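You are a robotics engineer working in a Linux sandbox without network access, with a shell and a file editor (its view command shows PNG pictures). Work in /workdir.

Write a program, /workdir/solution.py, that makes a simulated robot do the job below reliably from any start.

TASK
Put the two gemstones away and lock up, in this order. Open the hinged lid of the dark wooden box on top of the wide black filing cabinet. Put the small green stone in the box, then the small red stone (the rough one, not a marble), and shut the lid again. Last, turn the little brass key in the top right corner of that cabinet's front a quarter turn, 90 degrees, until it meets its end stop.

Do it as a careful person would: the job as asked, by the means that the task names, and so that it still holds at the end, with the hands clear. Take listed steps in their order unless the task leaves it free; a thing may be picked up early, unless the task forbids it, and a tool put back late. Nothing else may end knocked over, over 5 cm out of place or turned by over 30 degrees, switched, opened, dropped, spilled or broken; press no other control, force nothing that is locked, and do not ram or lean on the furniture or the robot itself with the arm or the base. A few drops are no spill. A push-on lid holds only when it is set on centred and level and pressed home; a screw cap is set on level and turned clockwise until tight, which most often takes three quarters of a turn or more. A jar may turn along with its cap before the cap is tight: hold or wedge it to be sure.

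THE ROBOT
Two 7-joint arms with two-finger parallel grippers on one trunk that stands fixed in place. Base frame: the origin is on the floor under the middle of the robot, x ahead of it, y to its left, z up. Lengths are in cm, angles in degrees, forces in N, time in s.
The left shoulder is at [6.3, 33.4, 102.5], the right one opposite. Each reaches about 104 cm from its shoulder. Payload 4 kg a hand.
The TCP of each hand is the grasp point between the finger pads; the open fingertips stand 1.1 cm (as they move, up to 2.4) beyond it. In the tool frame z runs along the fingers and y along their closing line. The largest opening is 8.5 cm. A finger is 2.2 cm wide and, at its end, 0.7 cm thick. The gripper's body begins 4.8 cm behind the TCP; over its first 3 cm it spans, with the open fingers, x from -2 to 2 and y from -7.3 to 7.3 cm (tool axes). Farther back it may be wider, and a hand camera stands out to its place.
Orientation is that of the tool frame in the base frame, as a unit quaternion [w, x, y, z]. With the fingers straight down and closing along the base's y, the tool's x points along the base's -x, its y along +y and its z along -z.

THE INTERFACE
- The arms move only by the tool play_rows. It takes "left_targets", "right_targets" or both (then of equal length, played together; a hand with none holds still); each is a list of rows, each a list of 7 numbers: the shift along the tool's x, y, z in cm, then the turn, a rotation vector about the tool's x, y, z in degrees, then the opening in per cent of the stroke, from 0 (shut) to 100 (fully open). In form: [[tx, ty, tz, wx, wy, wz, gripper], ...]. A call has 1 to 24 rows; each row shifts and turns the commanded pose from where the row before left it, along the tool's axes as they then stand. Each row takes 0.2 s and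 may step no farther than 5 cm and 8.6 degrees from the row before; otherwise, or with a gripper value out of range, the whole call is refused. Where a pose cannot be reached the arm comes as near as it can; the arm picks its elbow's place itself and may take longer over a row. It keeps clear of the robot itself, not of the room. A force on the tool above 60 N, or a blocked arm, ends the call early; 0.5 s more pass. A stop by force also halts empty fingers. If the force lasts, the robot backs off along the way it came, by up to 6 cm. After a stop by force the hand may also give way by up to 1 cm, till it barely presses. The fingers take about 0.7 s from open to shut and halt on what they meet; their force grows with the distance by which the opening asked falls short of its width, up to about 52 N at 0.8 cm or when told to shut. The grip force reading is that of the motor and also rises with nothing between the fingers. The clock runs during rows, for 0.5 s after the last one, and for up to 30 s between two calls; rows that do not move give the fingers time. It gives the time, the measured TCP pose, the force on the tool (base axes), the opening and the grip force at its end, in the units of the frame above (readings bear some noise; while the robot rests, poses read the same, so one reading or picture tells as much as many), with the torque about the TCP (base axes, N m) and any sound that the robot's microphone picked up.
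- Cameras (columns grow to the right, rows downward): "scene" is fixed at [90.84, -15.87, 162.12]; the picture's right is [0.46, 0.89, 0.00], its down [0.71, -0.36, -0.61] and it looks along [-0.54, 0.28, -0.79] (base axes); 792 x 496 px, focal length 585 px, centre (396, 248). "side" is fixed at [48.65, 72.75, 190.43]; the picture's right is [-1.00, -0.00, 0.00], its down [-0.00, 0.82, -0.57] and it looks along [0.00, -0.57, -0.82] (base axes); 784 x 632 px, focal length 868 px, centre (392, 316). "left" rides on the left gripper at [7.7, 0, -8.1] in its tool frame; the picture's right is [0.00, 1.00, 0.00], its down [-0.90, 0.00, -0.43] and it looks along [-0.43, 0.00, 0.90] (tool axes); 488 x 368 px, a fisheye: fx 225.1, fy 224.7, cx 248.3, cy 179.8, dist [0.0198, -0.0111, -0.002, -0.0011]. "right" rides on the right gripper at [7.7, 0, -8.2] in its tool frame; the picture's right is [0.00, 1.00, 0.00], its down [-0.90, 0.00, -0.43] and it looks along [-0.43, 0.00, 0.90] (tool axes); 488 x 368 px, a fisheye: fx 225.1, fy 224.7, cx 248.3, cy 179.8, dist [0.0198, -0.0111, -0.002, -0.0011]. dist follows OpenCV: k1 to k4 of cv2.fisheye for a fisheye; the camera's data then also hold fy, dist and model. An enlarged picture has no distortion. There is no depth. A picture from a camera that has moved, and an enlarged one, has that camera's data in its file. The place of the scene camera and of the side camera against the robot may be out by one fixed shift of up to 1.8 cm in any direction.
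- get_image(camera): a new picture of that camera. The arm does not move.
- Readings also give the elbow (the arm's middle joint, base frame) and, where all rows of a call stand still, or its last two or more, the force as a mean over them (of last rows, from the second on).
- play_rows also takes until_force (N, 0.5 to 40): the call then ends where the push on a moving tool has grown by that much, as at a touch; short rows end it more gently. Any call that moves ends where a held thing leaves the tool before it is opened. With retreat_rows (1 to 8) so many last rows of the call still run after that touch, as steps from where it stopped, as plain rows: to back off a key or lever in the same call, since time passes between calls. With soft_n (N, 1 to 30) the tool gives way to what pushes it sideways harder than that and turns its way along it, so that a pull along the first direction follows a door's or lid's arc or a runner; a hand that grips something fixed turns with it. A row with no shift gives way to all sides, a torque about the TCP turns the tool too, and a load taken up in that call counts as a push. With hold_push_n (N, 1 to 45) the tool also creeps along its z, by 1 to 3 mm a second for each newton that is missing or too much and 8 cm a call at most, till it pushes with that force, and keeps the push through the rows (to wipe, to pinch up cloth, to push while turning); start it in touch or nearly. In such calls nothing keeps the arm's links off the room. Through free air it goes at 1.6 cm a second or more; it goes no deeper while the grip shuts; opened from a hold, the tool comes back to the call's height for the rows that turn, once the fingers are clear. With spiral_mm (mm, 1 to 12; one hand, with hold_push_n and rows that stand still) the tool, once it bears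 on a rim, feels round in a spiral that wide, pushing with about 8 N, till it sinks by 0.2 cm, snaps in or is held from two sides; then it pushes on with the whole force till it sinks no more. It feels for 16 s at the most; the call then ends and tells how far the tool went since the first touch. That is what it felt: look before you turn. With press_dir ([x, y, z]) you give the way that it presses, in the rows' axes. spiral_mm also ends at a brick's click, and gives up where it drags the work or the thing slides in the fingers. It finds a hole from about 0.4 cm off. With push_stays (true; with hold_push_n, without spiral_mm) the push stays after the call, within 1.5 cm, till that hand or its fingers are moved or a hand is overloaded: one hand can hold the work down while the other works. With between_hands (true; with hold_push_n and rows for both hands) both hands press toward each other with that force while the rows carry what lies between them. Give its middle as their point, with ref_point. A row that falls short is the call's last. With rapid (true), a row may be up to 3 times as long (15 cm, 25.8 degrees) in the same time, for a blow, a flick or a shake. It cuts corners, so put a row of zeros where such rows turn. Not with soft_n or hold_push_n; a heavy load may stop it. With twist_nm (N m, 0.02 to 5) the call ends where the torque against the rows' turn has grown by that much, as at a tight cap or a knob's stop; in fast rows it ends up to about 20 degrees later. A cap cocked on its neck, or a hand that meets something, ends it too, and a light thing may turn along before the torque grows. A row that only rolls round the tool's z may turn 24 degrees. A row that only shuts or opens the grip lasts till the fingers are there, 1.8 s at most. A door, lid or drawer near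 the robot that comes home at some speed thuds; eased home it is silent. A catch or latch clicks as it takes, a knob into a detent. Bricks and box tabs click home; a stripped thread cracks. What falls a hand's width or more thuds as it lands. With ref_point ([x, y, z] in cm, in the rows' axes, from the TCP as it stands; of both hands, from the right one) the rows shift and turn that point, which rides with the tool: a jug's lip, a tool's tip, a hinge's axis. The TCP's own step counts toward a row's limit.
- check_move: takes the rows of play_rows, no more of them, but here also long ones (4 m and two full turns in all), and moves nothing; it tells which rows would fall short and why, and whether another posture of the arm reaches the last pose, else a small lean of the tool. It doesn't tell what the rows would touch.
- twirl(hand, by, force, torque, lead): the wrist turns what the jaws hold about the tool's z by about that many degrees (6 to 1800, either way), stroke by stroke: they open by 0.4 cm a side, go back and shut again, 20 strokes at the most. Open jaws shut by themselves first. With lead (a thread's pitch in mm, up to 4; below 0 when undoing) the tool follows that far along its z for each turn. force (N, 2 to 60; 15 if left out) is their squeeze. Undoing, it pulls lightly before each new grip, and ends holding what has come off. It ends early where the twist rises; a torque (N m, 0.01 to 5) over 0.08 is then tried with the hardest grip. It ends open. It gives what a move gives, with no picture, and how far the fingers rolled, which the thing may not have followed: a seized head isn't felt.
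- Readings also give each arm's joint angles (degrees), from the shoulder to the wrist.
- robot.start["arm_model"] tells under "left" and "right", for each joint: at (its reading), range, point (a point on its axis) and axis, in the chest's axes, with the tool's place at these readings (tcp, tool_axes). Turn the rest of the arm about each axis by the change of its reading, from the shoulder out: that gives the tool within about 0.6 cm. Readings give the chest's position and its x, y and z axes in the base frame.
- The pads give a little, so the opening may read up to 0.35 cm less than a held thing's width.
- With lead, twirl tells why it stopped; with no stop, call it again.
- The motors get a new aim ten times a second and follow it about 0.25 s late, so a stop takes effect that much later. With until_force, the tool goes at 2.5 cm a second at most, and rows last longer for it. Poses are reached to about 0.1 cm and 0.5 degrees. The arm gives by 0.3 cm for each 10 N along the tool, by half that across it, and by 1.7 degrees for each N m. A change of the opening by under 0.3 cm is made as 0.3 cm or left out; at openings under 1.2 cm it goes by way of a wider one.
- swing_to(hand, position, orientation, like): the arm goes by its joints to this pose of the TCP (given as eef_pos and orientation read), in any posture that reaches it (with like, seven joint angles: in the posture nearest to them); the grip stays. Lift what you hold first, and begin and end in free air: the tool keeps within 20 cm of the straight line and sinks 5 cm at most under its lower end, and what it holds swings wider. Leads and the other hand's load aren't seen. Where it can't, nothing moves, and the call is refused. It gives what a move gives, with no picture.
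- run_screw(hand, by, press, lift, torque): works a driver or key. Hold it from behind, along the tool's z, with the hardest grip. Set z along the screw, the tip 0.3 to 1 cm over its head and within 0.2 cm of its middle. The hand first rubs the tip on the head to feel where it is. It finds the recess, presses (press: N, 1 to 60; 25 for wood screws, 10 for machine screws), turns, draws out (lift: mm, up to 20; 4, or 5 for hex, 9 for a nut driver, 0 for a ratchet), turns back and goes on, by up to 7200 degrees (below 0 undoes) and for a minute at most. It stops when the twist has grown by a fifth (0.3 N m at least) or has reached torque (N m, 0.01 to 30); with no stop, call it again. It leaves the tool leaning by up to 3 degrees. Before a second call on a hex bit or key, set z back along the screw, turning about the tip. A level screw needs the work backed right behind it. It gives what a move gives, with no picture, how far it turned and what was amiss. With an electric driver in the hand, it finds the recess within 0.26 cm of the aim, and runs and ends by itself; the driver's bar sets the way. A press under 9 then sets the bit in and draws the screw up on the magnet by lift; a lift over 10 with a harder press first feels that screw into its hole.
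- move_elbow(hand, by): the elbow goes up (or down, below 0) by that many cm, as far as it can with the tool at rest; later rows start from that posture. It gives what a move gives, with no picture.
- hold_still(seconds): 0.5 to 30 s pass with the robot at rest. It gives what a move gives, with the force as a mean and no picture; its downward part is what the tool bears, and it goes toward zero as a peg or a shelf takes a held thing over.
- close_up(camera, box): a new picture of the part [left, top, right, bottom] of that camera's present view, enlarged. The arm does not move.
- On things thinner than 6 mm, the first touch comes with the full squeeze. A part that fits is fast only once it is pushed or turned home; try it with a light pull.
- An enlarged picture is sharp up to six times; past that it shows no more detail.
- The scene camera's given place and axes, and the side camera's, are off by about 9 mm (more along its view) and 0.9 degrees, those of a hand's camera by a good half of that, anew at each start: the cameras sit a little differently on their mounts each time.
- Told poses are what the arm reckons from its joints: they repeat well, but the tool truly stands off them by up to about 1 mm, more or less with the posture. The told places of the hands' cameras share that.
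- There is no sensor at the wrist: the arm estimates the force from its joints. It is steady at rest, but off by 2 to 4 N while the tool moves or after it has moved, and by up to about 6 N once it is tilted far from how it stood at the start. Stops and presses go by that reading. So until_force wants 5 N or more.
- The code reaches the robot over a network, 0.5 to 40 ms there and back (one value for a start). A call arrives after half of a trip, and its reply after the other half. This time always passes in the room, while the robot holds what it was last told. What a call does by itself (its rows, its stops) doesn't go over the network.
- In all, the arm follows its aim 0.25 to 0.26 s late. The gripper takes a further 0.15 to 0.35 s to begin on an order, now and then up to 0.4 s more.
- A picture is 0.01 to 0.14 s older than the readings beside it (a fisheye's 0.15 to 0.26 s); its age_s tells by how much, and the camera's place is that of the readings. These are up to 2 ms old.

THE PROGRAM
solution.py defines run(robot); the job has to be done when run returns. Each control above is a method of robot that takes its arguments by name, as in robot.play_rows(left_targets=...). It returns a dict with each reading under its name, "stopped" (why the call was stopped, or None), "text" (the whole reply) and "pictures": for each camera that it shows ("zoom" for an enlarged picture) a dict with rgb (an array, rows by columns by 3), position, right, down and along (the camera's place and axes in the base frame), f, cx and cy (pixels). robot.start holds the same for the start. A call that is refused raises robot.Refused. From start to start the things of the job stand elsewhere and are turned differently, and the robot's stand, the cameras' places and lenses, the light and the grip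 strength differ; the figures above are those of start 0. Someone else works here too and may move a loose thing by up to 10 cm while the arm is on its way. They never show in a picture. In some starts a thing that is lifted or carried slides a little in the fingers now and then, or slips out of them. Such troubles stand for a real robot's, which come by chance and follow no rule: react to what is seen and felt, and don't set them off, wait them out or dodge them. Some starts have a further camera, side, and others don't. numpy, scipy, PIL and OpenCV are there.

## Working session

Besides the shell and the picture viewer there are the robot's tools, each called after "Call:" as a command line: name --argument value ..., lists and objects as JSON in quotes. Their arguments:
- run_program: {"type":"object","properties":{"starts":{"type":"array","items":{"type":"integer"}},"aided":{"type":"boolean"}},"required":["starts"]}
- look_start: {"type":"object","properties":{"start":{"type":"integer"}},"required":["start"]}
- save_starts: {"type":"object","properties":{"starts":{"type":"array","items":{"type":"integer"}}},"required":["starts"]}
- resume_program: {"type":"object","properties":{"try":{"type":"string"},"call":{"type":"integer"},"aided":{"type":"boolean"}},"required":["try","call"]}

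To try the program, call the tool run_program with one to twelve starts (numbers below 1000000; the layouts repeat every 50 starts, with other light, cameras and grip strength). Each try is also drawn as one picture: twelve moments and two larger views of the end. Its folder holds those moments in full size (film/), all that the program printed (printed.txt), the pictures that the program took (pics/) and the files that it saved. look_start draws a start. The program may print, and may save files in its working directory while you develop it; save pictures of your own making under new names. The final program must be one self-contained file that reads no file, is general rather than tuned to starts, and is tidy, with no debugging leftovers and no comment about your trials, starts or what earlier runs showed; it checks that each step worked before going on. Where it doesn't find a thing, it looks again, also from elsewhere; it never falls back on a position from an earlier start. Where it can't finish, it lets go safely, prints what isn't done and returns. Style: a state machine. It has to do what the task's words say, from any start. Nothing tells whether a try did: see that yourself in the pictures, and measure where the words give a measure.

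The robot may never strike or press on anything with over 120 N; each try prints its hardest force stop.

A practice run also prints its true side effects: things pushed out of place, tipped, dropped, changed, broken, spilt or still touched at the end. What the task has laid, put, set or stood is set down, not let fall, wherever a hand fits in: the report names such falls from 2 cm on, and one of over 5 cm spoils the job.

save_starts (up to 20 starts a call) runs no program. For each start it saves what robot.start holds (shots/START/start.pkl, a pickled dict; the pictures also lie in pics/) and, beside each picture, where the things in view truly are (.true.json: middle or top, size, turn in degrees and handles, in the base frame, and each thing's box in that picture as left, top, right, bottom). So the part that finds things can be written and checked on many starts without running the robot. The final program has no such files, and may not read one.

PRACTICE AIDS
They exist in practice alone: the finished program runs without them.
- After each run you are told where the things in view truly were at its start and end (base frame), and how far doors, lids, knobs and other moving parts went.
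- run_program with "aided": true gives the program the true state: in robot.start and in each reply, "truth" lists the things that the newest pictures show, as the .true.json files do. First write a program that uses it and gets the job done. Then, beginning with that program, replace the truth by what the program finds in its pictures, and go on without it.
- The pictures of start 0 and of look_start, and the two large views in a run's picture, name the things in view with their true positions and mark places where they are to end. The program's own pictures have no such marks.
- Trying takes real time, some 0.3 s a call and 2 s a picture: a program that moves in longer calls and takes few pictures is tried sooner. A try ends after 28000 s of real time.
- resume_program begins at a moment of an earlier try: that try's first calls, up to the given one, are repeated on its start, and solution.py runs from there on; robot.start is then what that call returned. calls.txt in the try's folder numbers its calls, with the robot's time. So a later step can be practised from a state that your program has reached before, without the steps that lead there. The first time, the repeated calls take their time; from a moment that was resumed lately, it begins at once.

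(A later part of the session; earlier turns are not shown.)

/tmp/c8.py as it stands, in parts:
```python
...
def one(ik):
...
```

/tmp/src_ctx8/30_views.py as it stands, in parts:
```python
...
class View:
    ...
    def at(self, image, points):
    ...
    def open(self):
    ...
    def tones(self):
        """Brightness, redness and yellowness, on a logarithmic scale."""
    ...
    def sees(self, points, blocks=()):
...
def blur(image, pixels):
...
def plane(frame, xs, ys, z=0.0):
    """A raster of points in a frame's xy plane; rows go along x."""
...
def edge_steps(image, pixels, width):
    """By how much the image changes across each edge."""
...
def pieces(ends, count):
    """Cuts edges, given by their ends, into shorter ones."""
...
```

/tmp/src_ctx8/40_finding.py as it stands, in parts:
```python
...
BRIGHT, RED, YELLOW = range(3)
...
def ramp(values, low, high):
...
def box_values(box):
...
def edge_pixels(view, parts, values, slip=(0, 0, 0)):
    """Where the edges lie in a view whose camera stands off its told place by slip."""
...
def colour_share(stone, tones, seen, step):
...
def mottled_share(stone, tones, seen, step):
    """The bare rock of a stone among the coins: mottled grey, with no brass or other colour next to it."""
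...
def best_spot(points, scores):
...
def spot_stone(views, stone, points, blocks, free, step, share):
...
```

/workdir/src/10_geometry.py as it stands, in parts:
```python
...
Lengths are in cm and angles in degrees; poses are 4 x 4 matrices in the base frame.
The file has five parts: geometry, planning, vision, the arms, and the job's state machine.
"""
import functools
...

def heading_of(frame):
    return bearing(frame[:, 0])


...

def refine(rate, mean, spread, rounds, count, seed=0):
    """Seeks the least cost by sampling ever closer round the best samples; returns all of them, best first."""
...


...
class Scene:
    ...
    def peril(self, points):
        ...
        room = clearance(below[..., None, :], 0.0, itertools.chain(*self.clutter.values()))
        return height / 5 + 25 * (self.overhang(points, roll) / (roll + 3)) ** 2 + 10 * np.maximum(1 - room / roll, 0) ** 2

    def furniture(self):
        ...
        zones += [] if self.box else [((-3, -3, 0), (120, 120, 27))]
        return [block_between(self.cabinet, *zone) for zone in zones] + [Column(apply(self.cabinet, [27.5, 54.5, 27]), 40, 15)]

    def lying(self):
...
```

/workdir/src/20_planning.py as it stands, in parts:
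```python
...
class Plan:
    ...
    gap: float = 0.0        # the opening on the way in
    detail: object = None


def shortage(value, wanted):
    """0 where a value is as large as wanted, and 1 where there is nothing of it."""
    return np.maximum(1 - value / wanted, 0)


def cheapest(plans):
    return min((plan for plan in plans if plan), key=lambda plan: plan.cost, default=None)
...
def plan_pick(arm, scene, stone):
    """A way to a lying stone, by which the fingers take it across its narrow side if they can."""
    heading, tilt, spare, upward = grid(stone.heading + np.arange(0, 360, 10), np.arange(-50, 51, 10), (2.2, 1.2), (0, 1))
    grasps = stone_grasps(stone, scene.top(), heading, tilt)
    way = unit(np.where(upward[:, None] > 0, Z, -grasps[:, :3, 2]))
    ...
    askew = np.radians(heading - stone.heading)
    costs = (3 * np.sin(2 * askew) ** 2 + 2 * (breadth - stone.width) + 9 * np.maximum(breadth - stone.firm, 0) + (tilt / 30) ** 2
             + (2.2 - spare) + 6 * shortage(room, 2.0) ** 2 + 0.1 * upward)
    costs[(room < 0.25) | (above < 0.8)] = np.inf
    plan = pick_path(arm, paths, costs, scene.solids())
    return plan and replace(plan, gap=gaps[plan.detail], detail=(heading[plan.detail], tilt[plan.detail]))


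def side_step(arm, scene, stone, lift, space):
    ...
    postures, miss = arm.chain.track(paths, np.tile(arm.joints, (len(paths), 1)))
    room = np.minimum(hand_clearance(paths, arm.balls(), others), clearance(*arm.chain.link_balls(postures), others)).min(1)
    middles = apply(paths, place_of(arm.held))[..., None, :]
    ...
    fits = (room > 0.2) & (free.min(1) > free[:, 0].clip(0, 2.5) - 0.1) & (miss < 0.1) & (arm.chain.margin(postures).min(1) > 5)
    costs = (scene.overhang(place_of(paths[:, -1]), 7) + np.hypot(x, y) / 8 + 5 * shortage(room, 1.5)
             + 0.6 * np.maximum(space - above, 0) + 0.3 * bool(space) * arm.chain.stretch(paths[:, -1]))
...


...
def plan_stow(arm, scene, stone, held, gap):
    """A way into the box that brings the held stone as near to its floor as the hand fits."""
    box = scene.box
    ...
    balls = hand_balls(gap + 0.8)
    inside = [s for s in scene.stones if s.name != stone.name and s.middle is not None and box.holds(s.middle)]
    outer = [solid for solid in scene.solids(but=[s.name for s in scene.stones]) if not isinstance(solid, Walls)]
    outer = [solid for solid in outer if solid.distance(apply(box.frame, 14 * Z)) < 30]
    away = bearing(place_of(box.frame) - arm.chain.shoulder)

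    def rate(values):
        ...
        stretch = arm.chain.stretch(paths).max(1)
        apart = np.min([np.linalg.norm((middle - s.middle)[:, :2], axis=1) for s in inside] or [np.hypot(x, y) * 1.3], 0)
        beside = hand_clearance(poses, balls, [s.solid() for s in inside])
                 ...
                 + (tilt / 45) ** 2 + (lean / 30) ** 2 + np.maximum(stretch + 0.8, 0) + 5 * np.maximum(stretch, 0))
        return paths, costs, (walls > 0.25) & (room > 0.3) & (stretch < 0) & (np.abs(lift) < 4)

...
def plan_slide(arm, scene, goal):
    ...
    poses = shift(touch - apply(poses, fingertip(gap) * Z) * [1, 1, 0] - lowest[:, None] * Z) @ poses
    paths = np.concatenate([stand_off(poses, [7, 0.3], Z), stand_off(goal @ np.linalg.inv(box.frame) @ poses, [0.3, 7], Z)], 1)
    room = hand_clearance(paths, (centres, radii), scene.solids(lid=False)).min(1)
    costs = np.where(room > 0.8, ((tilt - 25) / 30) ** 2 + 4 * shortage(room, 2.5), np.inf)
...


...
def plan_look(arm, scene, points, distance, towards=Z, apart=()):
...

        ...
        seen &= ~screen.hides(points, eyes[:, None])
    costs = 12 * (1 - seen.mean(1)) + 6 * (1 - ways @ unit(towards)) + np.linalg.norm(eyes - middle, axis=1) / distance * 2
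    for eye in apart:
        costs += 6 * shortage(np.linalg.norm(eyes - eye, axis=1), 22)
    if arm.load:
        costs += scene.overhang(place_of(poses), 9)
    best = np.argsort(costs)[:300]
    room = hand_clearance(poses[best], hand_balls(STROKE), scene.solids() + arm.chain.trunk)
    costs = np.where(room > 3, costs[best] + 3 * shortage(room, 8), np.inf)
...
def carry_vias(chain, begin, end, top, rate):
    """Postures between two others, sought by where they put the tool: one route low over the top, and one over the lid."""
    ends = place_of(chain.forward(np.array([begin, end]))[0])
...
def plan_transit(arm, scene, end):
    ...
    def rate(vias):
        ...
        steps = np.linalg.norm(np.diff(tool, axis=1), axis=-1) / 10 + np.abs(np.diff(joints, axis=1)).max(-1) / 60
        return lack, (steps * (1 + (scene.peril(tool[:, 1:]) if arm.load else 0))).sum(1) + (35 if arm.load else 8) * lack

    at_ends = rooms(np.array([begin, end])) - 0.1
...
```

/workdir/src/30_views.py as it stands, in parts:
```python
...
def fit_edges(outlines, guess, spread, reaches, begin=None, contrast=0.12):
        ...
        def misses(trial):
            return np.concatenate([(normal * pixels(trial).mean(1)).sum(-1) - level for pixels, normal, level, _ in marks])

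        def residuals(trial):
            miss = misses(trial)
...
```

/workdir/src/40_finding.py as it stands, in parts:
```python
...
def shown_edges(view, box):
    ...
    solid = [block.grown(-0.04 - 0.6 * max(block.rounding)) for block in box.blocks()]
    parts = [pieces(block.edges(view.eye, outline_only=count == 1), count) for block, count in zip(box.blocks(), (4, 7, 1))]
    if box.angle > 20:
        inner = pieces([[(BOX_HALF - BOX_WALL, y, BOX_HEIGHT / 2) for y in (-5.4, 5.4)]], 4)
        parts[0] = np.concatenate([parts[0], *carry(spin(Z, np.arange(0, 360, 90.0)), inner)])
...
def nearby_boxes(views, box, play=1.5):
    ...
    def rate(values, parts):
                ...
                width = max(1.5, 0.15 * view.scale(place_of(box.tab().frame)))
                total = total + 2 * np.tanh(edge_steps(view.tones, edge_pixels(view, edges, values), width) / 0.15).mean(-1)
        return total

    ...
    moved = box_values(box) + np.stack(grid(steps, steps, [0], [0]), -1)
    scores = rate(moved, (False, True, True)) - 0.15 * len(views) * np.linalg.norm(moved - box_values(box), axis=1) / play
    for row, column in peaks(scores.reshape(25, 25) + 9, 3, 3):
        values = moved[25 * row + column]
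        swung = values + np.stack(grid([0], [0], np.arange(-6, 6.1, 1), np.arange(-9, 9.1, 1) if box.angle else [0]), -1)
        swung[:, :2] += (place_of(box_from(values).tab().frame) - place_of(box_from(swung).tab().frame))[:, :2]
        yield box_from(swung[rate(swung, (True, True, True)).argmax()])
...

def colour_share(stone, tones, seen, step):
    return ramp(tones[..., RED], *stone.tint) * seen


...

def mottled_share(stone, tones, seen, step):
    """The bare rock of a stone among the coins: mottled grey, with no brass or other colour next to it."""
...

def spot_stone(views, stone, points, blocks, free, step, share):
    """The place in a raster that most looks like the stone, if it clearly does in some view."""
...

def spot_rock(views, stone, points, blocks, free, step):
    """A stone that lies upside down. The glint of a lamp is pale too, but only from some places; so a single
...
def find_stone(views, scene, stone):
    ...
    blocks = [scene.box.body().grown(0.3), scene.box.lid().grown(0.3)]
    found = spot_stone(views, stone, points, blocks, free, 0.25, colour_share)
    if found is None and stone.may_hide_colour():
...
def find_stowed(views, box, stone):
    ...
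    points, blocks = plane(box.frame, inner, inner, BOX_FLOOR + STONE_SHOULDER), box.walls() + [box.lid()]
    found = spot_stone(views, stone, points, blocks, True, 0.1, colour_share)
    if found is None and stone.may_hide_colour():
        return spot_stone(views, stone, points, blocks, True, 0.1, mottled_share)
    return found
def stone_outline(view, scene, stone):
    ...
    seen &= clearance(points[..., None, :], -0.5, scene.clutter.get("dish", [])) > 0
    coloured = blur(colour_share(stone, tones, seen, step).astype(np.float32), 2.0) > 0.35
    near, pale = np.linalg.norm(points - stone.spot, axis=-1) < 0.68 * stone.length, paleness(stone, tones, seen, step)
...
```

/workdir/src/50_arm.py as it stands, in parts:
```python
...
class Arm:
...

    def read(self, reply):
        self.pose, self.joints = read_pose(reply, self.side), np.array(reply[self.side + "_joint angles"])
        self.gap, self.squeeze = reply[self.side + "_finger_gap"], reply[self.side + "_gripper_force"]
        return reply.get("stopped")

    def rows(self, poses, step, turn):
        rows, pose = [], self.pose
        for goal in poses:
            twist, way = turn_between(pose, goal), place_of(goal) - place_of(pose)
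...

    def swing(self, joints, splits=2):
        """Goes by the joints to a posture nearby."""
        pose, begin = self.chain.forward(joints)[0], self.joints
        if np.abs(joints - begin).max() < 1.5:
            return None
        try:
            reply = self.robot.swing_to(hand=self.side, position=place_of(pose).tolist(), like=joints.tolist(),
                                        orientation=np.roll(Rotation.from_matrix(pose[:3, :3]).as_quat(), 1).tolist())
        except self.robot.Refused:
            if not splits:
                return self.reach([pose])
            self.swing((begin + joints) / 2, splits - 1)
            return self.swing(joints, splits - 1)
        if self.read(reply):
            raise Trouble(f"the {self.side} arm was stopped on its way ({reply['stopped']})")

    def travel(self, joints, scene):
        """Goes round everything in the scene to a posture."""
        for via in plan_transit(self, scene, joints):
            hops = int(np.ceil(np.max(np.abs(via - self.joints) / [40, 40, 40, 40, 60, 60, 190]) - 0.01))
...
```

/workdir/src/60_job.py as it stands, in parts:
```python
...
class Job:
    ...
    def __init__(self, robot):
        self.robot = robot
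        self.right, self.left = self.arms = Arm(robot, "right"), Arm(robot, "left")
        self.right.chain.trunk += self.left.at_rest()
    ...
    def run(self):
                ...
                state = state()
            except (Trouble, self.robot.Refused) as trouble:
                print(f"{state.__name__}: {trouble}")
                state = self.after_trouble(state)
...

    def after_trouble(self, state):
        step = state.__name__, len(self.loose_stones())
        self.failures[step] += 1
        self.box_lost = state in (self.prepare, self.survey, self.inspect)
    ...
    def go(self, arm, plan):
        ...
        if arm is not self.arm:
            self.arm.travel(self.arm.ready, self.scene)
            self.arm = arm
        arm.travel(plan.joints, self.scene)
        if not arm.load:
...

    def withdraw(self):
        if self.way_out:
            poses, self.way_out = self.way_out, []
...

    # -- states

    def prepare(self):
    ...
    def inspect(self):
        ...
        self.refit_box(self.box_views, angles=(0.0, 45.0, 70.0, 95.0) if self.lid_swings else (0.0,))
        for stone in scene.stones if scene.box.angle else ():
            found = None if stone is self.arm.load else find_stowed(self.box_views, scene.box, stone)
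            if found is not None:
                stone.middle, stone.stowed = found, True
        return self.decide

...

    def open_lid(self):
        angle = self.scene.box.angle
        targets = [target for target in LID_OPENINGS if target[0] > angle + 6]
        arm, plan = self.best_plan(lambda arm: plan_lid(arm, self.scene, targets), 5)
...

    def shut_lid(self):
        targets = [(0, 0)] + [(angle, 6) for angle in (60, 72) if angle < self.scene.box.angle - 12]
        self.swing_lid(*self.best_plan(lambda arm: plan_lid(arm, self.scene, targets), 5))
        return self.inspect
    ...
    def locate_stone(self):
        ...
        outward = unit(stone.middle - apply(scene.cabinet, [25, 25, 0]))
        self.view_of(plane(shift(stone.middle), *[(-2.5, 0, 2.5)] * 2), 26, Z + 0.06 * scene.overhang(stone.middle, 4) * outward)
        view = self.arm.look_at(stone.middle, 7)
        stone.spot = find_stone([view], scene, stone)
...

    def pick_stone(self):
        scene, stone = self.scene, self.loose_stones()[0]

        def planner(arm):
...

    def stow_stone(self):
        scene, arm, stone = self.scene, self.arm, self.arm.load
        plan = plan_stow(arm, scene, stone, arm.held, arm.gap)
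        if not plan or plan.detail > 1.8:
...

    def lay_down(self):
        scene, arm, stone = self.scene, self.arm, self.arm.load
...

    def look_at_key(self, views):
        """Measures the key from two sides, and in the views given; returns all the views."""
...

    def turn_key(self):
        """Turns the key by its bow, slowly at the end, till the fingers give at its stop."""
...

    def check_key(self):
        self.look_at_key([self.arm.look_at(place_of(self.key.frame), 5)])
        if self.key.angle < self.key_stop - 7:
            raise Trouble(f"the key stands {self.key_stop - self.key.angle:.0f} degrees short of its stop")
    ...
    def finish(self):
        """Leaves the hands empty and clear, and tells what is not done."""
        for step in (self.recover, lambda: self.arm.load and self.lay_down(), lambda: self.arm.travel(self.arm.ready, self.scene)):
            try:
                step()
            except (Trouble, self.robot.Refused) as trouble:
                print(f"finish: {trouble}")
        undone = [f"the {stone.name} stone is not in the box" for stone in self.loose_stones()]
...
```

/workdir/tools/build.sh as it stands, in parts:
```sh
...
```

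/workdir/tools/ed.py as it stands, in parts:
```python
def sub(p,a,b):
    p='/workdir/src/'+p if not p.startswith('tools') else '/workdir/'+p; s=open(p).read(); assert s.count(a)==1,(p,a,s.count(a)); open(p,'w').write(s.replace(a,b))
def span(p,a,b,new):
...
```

```bash
cd /workdir && python3 - <<'EOF'
exec(open('/workdir/tools/ed.py').read())
# ---- geometry
sub(G,'''        return height / 5 + 25 * (self.overhang(points, roll) / (roll + 3)) ** 2 + 10 * np.maximum(1 - room / roll, 0) ** 2
''','''        return height / 5 + 25 * (self.overhang(points, roll) / (roll + 3)) ** 2 + 10 * shortage(room, roll) ** 2
''')
sub(G,'''        return [block_between(self.cabinet, *zone) for zone in zones] + [Column(apply(self.cabinet, [27.5, 54.5, 27]), 40, 15)]
''','''        marble_run = Column(apply(self.cabinet, [27.5, 54.5, 27]), 40, 15)
        return [block_between(self.cabinet, *zone) for zone in zones] + [marble_run]
''')
sub(P,'''def shortage(value, wanted):
    """0 where a value is as large as wanted, and 1 where there is nothing of it."""
    return np.maximum(1 - value / wanted, 0)


''','')
sub(G,'''def refine(rate,''','''def shortage(value, wanted):
    """0 where a value is as large as wanted, and 1 where there is nothing of it."""
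    return np.maximum(1 - value / wanted, 0)


def refine(rate,''')
sub(G,'''The file has five parts: geometry, planning, vision, the arms, and the job's state machine.
''','''Everything is found with the hands' cameras, which are first checked against the fingers.
The parts of the file: geometry, planning, pictures, finding the things, the arms, and the job's state machine.
''')
sub(G,'''def heading_of(frame):
''','''def heading_of(frame):
''')
# ---- planning
sub(P,'''    heading, tilt, spare, upward = grid(stone.heading + np.arange(0, 360, 10), np.arange(-50, 51, 10), (2.2, 1.2), (0, 1))
''','''    headings = stone.heading + np.arange(0, 360, 10)
    heading, tilt, spare, upward = grid(headings, np.arange(-50, 51, 10), (2.2, 1.2), (0, 1))
''')
sub(P,'''    costs = (3 * np.sin(2 * askew) ** 2 + 2 * (breadth - stone.width) + 9 * np.maximum(breadth - stone.firm, 0) + (tilt / 30) ** 2
             + (2.2 - spare) + 6 * shortage(room, 2.0) ** 2 + 0.1 * upward)
''','''    costs = (3 * np.sin(2 * askew) ** 2 + 2 * (breadth - stone.width) + 9 * np.maximum(breadth - stone.firm, 0)
             + (tilt / 30) ** 2 + (2.2 - spare) + 6 * shortage(room, 2.0) ** 2 + 0.1 * upward)
''')
span(P,'''    room = np.minimum(hand_clearance(paths, arm.balls(), others), clearance(*arm.chain.link_balls(postures), others)).min(1)''','''    costs = (scene.overhang(place_of(paths[:, -1]), 7)''','''    links = arm.chain.link_balls(postures)
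    room = np.minimum(hand_clearance(paths, arm.balls(), others), clearance(*links, others)).min(1)
    middles = apply(paths, place_of(arm.held))[..., None, :]
    free, above = clearance(middles, 0.0, others), clearance(middles[:, -1] + np.outer([0, 8, 16], Z), 0.0, others)
    fits = ((room > 0.2) & (free.min(1) > free[:, 0].clip(0, 2.5) - 0.1)
            & (miss < 0.1) & (arm.chain.margin(postures).min(1) > 5))
''')
span(P,'''        apart = np.min([np.linalg.norm((middle - s.middle)''','''        return paths, costs, (walls > 0.25)''','''        spacings = [np.linalg.norm((middle - other.middle)[:, :2], axis=1) for other in inside]
        apart = np.min(spacings or [np.hypot(x, y) * 1.3], 0)
        beside = hand_clearance(poses, balls, [other.solid() for other in inside])
        costs = (2.5 * np.abs(lift) + 5 * shortage(walls, 0.8) ** 2 + 5 * shortage(room, 1.2) ** 2
                 + 1.8 * shortage(tips, 0.3) + (4 if inside else 1.5) * shortage(apart, 4.0)
                 + 0.5 * shortage(beside, 0.3).clip(0, 3) + (tilt / 45) ** 2 + (lean / 30) ** 2
                 + np.maximum(stretch + 0.8, 0) + 5 * np.maximum(stretch, 0))
''')
sub(P,'''    inside = [s for s in scene.stones if s.name != stone.name and s.middle is not None and box.holds(s.middle)]
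    outer = [solid for solid in scene.solids(but=[s.name for s in scene.stones]) if not isinstance(solid, Walls)]
    outer = [solid for solid in outer if solid.distance(apply(box.frame, 14 * Z)) < 30]
''','''    inside = [other for other in scene.stones if other.stowed and box.holds(other.middle)]
    outer = [solid for solid in scene.solids(but=[each.name for each in scene.stones])
             if not isinstance(solid, Walls) and solid.distance(apply(box.frame, 14 * Z)) < 30]
''')
sub(P,'''    """A way into the box that brings the held stone as near to its floor as the hand fits."""''','''    """A way into the box that brings the held stone as near to its floor as the hand fits; the height that is
    left is the detail."""''')
sub(P,'''    paths = np.concatenate([stand_off(poses, [7, 0.3], Z), stand_off(goal @ np.linalg.inv(box.frame) @ poses, [0.3, 7], Z)], 1)
''','''    ends = goal @ np.linalg.inv(box.frame) @ poses
    paths = np.concatenate([stand_off(poses, [7, 0.3], Z), stand_off(ends, [0.3, 7], Z)], 1)
''')
sub(P,'''    costs = 12 * (1 - seen.mean(1)) + 6 * (1 - ways @ unit(towards)) + np.linalg.norm(eyes - middle, axis=1) / distance * 2
''','''    costs = (12 * (1 - seen.mean(1)) + 6 * (1 - ways @ unit(towards))
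             + 2 * np.linalg.norm(eyes - middle, axis=1) / distance)
''')
sub(P,'''    """Postures between two others, sought by where they put the tool: one route low over the top, and one over the lid."""''','''    """Postures between two others, sought by where they put the tool: a route low over the top, and a high one."""''')
sub(P,'''        return lack, (steps * (1 + (scene.peril(tool[:, 1:]) if arm.load else 0))).sum(1) + (35 if arm.load else 8) * lack
''','''        if arm.load:
            return lack, (steps * (1 + scene.peril(tool[:, 1:]))).sum(1) + 35 * lack
        return lack, steps.sum(1) + 8 * lack
''')
sub(P,'''    return plan and replace(plan, gap=gaps[plan.detail], detail=(heading[plan.detail], tilt[plan.detail]))
''','''    return plan and replace(plan, gap=gaps[plan.detail])
''')
sub(P,'''    detail: object = None
''','''    detail: object = None   # what else its planner has to tell
''')
# ---- views, finding
sub(V,'''            return np.concatenate([(normal * pixels(trial).mean(1)).sum(-1) - level for pixels, normal, level, _ in marks])
''','''            return np.concatenate([(normal * pixels(trial).mean(1)).sum(-1) - level
                                   for pixels, normal, level, _ in marks])
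''')
sub(F,'''    parts = [pieces(block.edges(view.eye, outline_only=count == 1), count) for block, count in zip(box.blocks(), (4, 7, 1))]
''','''    parts = [pieces(block.edges(view.eye, outline_only=count == 1), count)
             for block, count in zip(box.blocks(), (4, 7, 1))]
''')
sub(F,'''                total = total + 2 * np.tanh(edge_steps(view.tones, edge_pixels(view, edges, values), width) / 0.15).mean(-1)
''','''                contrasts = edge_steps(view.tones, edge_pixels(view, edges, values), width)
                total = total + 2 * np.tanh(contrasts / 0.15).mean(-1)
''')
sub(F,'''    scores = rate(moved, (False, True, True)) - 0.15 * len(views) * np.linalg.norm(moved - box_values(box), axis=1) / play
''','''    astray = np.linalg.norm(moved - box_values(box), axis=1) / play
    scores = rate(moved, (False, True, True)) - 0.15 * len(views) * astray
''')
sub(F,'''        swung = values + np.stack(grid([0], [0], np.arange(-6, 6.1, 1), np.arange(-9, 9.1, 1) if box.angle else [0]), -1)
''','''        swung = values + np.stack(grid([0], [0], np.arange(-6, 7), np.arange(-9, 10) if box.angle else [0]), -1)
''')
sub(F,'''def colour_share(stone, tones, seen, step):
    return ramp(tones[..., RED], *stone.tint) * seen
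''','''def colour_share(stone, tones, seen):
    """How surely each point of a raster has the stone's colour."""
    return ramp(tones[..., RED], *stone.tint) * seen
''')
sub(F,'def mottled_share(stone, tones, seen, step):','def mottled_share(tones, seen, step):')
span(F,'def spot_stone(','def spot_rock(','''def spot_stone(views, points, blocks, free, step, share):
    """The place in a raster that most looks like a stone by share(tones, seen), if it clearly does in some view."""
    shares = [share(view.at(view.tones, points), free & view.sees(points, blocks)) for view in views]
    scores = np.sort([blur(each.astype(np.float32), 0.9 / step) for each in shares], 0)
    return best_spot(points, (scores[-1] > 0.35) * scores[-3:].sum(0))


''')
sub(F,'spot_stone(views, stone, points, blocks, free, 0.25, colour_share)','spot_stone(views, points, blocks, free, 0.25, functools.partial(colour_share, stone))')
sub(F,'spot_stone(views, stone, points, blocks, True, 0.1, colour_share)','spot_stone(views, points, blocks, True, 0.1, functools.partial(colour_share, stone))')
sub(F,'spot_stone(views, stone, points, blocks, True, 0.1, mottled_share)','spot_stone(views, points, blocks, True, 0.1, functools.partial(mottled_share, step=0.1))')
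sub(F,'colour_share(stone, tones, seen, step).astype','colour_share(stone, tones, seen).astype')
# ---- arm
span(A,'    def swing(self, joints, splits=2):','    def travel(','''    def swing(self, joints, splits=2):
        """Goes by the joints to a posture nearby; where that is refused, in two halves or else in a straight line."""
        pose, begin = self.chain.forward(joints)[0], self.joints
        if np.abs(joints - begin).max() < 1.5:
            return
        try:
            reply = self.robot.swing_to(hand=self.side, position=place_of(pose).tolist(), like=joints.tolist(),
                                        orientation=np.roll(Rotation.from_matrix(pose[:3, :3]).as_quat(), 1).tolist())
        except self.robot.Refused:
            if splits:
                self.swing((begin + joints) / 2, splits - 1)
                self.swing(joints, splits - 1)
            else:
                self.reach([pose])
        else:
            if self.read(reply):
                raise Trouble(f"the {self.side} arm was stopped on its way ({reply['stopped']})")

''')
sub(A,'''    def read(self, reply):
''','''    def read(self, reply):
        """Takes the readings from a reply; tells why its call was stopped, if it was."""
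''')
sub(A,'''    def rows(self, poses, step, turn):
''','''    def rows(self, poses, step, turn):
        """Rows of at most this step and this turn that lead through the poses."""
''')
# ---- job
sub(J,'''        self.view_of(plane(shift(stone.middle), *[(-2.5, 0, 2.5)] * 2), 26, Z + 0.06 * scene.overhang(stone.middle, 4) * outward)
''','''        towards = Z + 0.06 * scene.overhang(stone.middle, 4) * outward
        self.view_of(plane(shift(stone.middle), *[(-2.5, 0, 2.5)] * 2), 26, towards)
''')
sub(J,'''        for step in (self.recover, lambda: self.arm.load and self.lay_down(), lambda: self.arm.travel(self.arm.ready, self.scene)):
            try:
                step()
            except (Trouble, self.robot.Refused) as trouble:
''','''        for step in (self.recover, self.lay_down, self.park):
            try:
                step()
            except self.troubles as trouble:
''')
sub(J,'''            except (Trouble, self.robot.Refused) as trouble:
''','''            except self.troubles as trouble:
''')
sub(J,'''        self.robot = robot
''','''        self.robot, self.troubles = robot, (Trouble, ValueError, robot.Refused)
''')
sub(J,'''            self.arm.travel(self.arm.ready, self.scene)
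            self.arm = arm
''','''            self.park()
            self.arm = arm
''')
sub(J,'''    def withdraw(self):
''','''    def park(self):
        self.arm.travel(self.arm.ready, self.scene)

    def withdraw(self):
''')
old=open('/workdir/src/'+J).read()
i=old.index('    def lay_down(self):'); j=old.index('    def look_at_key(')
k=old.index('    def turn_key(')
lay,look=old[i:j],old[j:k]
lay=lay.replace('''        scene, arm, stone = self.scene, self.arm, self.arm.load
''','''        """Lays a held stone on a free spot of the top."""
        scene, arm, stone = self.scene, self.arm, self.arm.load
        if not stone:
            return
''')
new=old[:i]+old[k:]
new=new.replace('    # -- states\n',lay+look+'    # -- states\n')
open('/workdir/src/'+J,'w').write(new)
sub(J,'''    def after_trouble(self, state):
''','''    def after_trouble(self, state):
        """Counts a failure of a state; the more often it has failed, the more its plans are varied."""
''')
sub(J,'''    def open_lid(self):
''','''    def open_lid(self):
        """Opens the lid as wide as an arm can."""
''')
sub(J,'''    def shut_lid(self):
''','''    def shut_lid(self):
        """Lowers the lid till it is shut; part of the way first, if no hold reaches all the way."""
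''')
sub(J,'''    def pick_stone(self):
''','''    def pick_stone(self):
        """Picks the next stone up, with the arm that can best lay it in the box too."""
''')
sub(J,'''    def stow_stone(self):
''','''    def stow_stone(self):
        """Sets the held stone down on the floor of the box."""
''')
sub(J,'''    def check_key(self):
''','''    def check_key(self):
        """Looks whether the key stands at its stop."""
''')
EOF
tools/build.sh final; awk 'length>120{print FILENAME": "FNR": "length}' src/[1-8]*.py; grep -n "def swing_lid" -B3 -A34 src/60_job.py
```

```text
2174 solution.py
264-        self.swing_lid(*self.best_plan(lambda arm: plan_lid(arm, self.scene, targets), 5))
265-        return self.inspect
266-
267:    def swing_lid(self, arm, plan):
268-        """Takes the lid by its tab to the plan's angle."""
269-        self.go(arm, plan)
270-        (hold, target), views = plan.detail, []
271-        for stage in (1, 2):
272-            views.append(arm.look_at(place_of(self.scene.box.tab().frame), 16 - 4 * stage))
273-            views += [arm.picture()] * (stage == 1)
274-            self.refit_box(views, self.box_views)
275-            path = swing_path(hold, self.scene.box, target, 22)
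276-            if stage == 1:
277-                self.way_out = [arm.pose]
278-                arm.reach(path[1:2])
279-        arm.check(path[1::2])
280-        self.way_out.insert(0, path[1])
281-        arm.reach(path[1:3], step=0.5, until_force=12)
282-        arm.grip(hold.openings()[1])
283-        if isinstance(hold, Pinch) and arm.squeeze < 6:
284-            raise Trouble("the fingers missed the tab")
285-        box, self.scene.lid_unsure = self.scene.box, True
286-        self.lid_swings += 1
287-        stopped = arm.move(eased_swing(hold, box, target))
288-        x, _, z = apply(np.linalg.inv(box.frame), place_of(arm.pose)) - HINGE
289-        self.scene.box = replace(box, angle=np.degrees(np.arctan2(z, x)).clip(0, 100) if stopped else float(target))
290-        off = arm.pose @ along(Z, -4.5) if stopped else shift(place_of(path[-1]) - place_of(path[-2])) @ arm.pose
291-        self.way_out = [off]
292-        if stopped:
293-            raise Trouble(f"the lid did not follow ({stopped})")
294-        arm.grip(hold.openings()[0])
295-        self.withdraw()
296-
297-    def locate_stone(self):
298-        """Finds the next stone and measures it from above, with the cabinet behind it."""
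299-        scene, stone, views = self.scene, self.loose_stones()[0], []
300-        while stone.middle is None:
301-            if len(views) == 5:
```

```bash
cd /workdir && python3 - <<'EOF'
exec(open('/workdir/tools/ed.py').read())
span(J,'    def swing_lid(self, arm, plan):','    def locate_stone(','')
sub(J,'    def lay_down(self):','''    def take_tab(self, arm, hold, target):
        """Goes to the tab, measuring it twice on the way, and shuts the fingers on it; returns the lid's path."""
        views = [arm.look_at(place_of(self.scene.box.tab().frame), 12), arm.picture()]
        self.refit_box(views, self.box_views)
        self.way_out = [arm.pose]
        arm.reach(swing_path(hold, self.scene.box, target, 22)[1:2])
        self.refit_box([*views, arm.look_at(place_of(self.scene.box.tab().frame), 8)], self.box_views)
        path = swing_path(hold, self.scene.box, target, 22)
        arm.check(path[1::2])
        self.way_out.insert(0, path[1])
        arm.reach(path[1:3], step=0.5, until_force=12)
        arm.grip(hold.openings()[1])
        if isinstance(hold, Pinch) and arm.squeeze < 6:
            raise Trouble("the fingers missed the tab")
        return path

    def swing_lid(self, arm, plan):
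        """Takes the lid by its tab to the plan's angle."""
        self.go(arm, plan)
        scene, (hold, target) = self.scene, plan.detail
        path = self.take_tab(arm, hold, target)
        self.lid_swings += 1
        scene.lid_unsure = True
        stopped = arm.move(eased_swing(hold, scene.box, target))
        if stopped:
            x, _, z = apply(np.linalg.inv(scene.box.frame), place_of(arm.pose)) - HINGE
            scene.box = replace(scene.box, angle=np.degrees(np.arctan2(z, x)).clip(0, 100))
            self.way_out = [arm.pose @ along(Z, -4.5)]
            raise Trouble(f"the lid did not follow ({stopped})")
        scene.box = replace(scene.box, angle=float(target))
        self.way_out = [shift(place_of(path[-1]) - place_of(path[-2])) @ arm.pose]
        arm.grip(hold.openings()[0])
        self.withdraw()

    def lay_down(self):''')
sub(J,'''        for stone in scene.stones if scene.box.angle else ():
            found = None if stone is self.arm.load else find_stowed(self.box_views, scene.box, stone)
            if found is not None:
                stone.middle, stone.stowed = found, True
''','''        for stone in scene.stones:
            if scene.box.angle and stone.handled and stone is not self.arm.load:
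                found = find_stowed(self.box_views, scene.box, stone)
                if found is not None:
                    stone.middle, stone.stowed = found, True
''')
EOF
tools/build.sh; sed -n 1,215p src/60_job.py
```

```text
2275 solution.py

# ---------------------------------------------------------------- the job

class Job:
    """The state machine. Each state is a method that returns the next one, or None at the end."""
    TRIES, STEPS = 5, 70

    def __init__(self, robot):
        self.robot, self.troubles = robot, (Trouble, ValueError, robot.Refused)
        self.right, self.left = self.arms = Arm(robot, "right"), Arm(robot, "left")
        self.right.chain.trunk += self.left.at_rest()
        self.left.chain.trunk += self.right.at_rest()
        self.arm = self.right                       # the arm at work; the other one waits
        self.scene = Scene(stones=[Stone("green", 3.5, 2.8, 2.9, (-0.15, -0.35), on_rock=True),
                                   Stone("red", 4.0, 3.1, 4.2, (0.27, 0.4))])
        self.box_views = []                         # the last look at the whole box
        self.box_home = None                        # where it stood before it was touched
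        self.box_goals = []                         # where it is to be slid, once for each try
        self.way_out = []                           # poses that lead the hand back into the open
        self.key = self.key_stop = None             # the key as last seen, and its angle at the end stop
        self.lid_swings = self.box_slides = self.stone_shifts = 0
        self.box_lost = self.key_turned = False
        self.failures = Counter()

    def run(self):
        state = self.prepare
        for _ in range(self.STEPS):
            try:
                state = state()
            except self.troubles as trouble:
                print(f"{state.__name__}: {trouble}")
                state = self.after_trouble(state)
            if state is None:
                break
        self.finish()

    def after_trouble(self, state):
        """Counts a failure of a state; the more often it has failed, the more its plans are varied."""
        step = state.__name__, len(self.loose_stones())
        self.failures[step] += 1
        self.box_lost = state in (self.prepare, self.survey, self.inspect)
        for arm in self.arms:
            arm.doubt = 0.8 * (self.failures[step] - 1)
        return self.recover if self.failures[step] < self.TRIES else None

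    def loose_stones(self):
        return [stone for stone in self.scene.stones if not stone.stowed]

    # -- moves and looks that the states share

    def best_plan(self, planner, good):
        """The arm for a task, with its plan: the one at work if it is good enough, else the better one."""
        offers = []
        for arm in [self.arm] if self.arm.load else self.arms:
            plan = planner(arm)
            if plan:
                offers.append((plan.cost + (arm is self.left), arm, plan))
                if plan.cost < good:
                    break
        return min(offers, key=lambda offer: offer[0])[1:] if offers else (None, None)

    def go(self, arm, plan):
        """Brings an arm to the beginning of its plan."""
        if not plan:
            raise Trouble("neither arm can get there")
        if arm is not self.arm:
            self.park()
            self.arm = arm
        arm.travel(plan.joints, self.scene)
        if not arm.load:
            arm.grip(plan.gap or STROKE)

    def park(self):
        self.arm.travel(self.arm.ready, self.scene)

    def withdraw(self):
        if self.way_out:
            poses, self.way_out = self.way_out, []
            self.arm.move(poses)

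    def view_of(self, points, distance, towards=Z, apart=()):
        """Takes a camera to where it sees the points well."""
        points, eyes = points.reshape(-1, 3), [view.eye for view in apart]

        def planner(arm):
            return plan_look(arm, self.scene, points, distance, towards, eyes)

        plan = planner(self.arm)
        self.go(*((self.arm, plan) if plan and plan.cost < 9 else self.best_plan(planner, 9)))

    def overview(self, earlier, height=5.0):
        """A new view of the cabinet's top, above all of what the earlier ones did not show."""
        points = over_top(self.scene.cabinet, height, 4.0).reshape(-1, 3)
        if self.scene.box:
            points = points[self.scene.box.body().distance(points) > 1]
        seen = sum((view.sees(points, self.scene.screens()) for view in earlier), np.zeros(len(points), int))
        self.view_of(np.repeat(points, np.where(seen > 0, 1, 4), axis=0), 50, apart=earlier)
        return self.arm.look()

    def refit_box(self, views, earlier=(), angles=()):
        """Measures the box anew from close by; it has to be about where it was."""
        box = track_box(views, self.scene.box, earlier, angles)
        if box is None:
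            raise Trouble("the box is not where it was")
        self.scene.box, self.scene.lid_unsure = box, False
        if not self.lid_swings and not self.box_slides:
            self.box_home = box.frame

    def box_at(self, place):
        off = np.linalg.inv(place) @ self.scene.box.frame
        return np.linalg.norm(place_of(off)) < 2.5 and abs(heading_of(off)) < 15

    def seek_box_goal(self):
        place = handier_place(self.arms, self.scene)
        self.box_goals = [] if place is None else [place] * 2

    def check_stone(self, stone):
        """Makes sure that a stone still lies where it was measured, if the camera can see that place."""
        view = self.arm.look_at(stone.middle, 6)
        if view.sees(plane(shift(stone.middle), *[(-1, 0, 1)] * 2, 0.3), self.scene.screens()).all():
            found = find_stone([view], self.scene, stone)
            if found is None or view.across(found, stone.spot) > 1.1:
                stone.middle = found
                raise Trouble(f"the {stone.name} stone is not where it was")

    def check_load(self):
        if self.arm.gap < 1.2:
            raise Trouble("the stone is not in the fingers")

    def let_go(self):
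        self.arm.grip(self.arm.gap + 0.9)
        self.arm.load = None
        self.withdraw()

    def take_tab(self, arm, hold, target):
        """Goes to the tab, measuring it twice on the way, and shuts the fingers on it; returns the lid's path."""
        views = [arm.look_at(place_of(self.scene.box.tab().frame), 12), arm.picture()]
        self.refit_box(views, self.box_views)
        self.way_out = [arm.pose]
        arm.reach(swing_path(hold, self.scene.box, target, 22)[1:2])
        self.refit_box([*views, arm.look_at(place_of(self.scene.box.tab().frame), 8)], self.box_views)
        path = swing_path(hold, self.scene.box, target, 22)
        arm.check(path[1::2])
        self.way_out.insert(0, path[1])
        arm.reach(path[1:3], step=0.5, until_force=12)
        arm.grip(hold.openings()[1])
        if isinstance(hold, Pinch) and arm.squeeze < 6:
            raise Trouble("the fingers missed the tab")
        return path

    def swing_lid(self, arm, plan):
        """Takes the lid by its tab to the plan's angle."""
        self.go(arm, plan)
        scene, (hold, target) = self.scene, plan.detail
        path = self.take_tab(arm, hold, target)
        self.lid_swings += 1
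        scene.lid_unsure = True
        stopped = arm.move(eased_swing(hold, scene.box, target))
        if stopped:
            x, _, z = apply(np.linalg.inv(scene.box.frame), place_of(arm.pose)) - HINGE
            scene.box = replace(scene.box, angle=np.degrees(np.arctan2(z, x)).clip(0, 100))
            self.way_out = [arm.pose @ along(Z, -4.5)]
            raise Trouble(f"the lid did not follow ({stopped})")
        scene.box = replace(scene.box, angle=float(target))
        self.way_out = [shift(place_of(path[-1]) - place_of(path[-2])) @ arm.pose]
        arm.grip(hold.openings()[0])
        self.withdraw()

    def lay_down(self):
        """Lays a held stone on a free spot of the top."""
        scene, arm, stone = self.scene, self.arm, self.arm.load
        if not stone:
            return
        plan = plan_lay(arm, scene, stone, arm.held, self.arms)
        self.go(arm, plan)
        self.way_out = list(plan.poses[-2::-1])
        arm.move([*plan.poses, along(Z, -0.6) @ plan.poses[-1]], step=0.5, until_force=7)
        self.check_load()
        stone.middle = apply(arm.pose, place_of(arm.held)) * [1, 1, 0] + (scene.top() + STONE_HEIGHT / 2) * Z
        self.let_go()

    def look_at_key(self, views):
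        """Measures the key from two sides, and in the views given; returns all the views."""
        scene = self.scene
        corner = plane(scene.cabinet, (-4.0, -1.0), (1, 4, 8), -2.5)
        for towards in (-0.5 * X - Y + 0.6 * Z, -X + 0.6 * Z):
            self.view_of(corner, 24, towards)
            views = [*views, self.arm.look_at(corner.mean((0, 1)), 7)]
        self.key = find_key(views, scene.cabinet)
        if self.key is None:
            raise Trouble("the key is not in sight")
        return views

    # -- states

    def prepare(self):
        """Both arms take up their waiting places and check their cameras; they look for the cabinet."""
        views = []
        for arm in self.arms:
            arm.travel(arm.ready, self.scene)
            if arm.sight is None:
                arm.calibrate()
            views += [arm.sight, View(self.robot.start["pictures"][arm.side], arm.mount,
                                      read_pose(self.robot.start, arm.side), cast=arm.sight.cast)]
        self.scene.cabinet = find_cabinet(views)
        if self.scene.cabinet is None:
            raise Trouble("the cabinet is not in sight")
        return self.survey

    def survey(self):
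        """Looks the whole top over, from new places till the box is found."""
        scene, views = self.scene, []
        for count in range(1, 6):
            views.append(self.overview(views))
            if count == 1:
```

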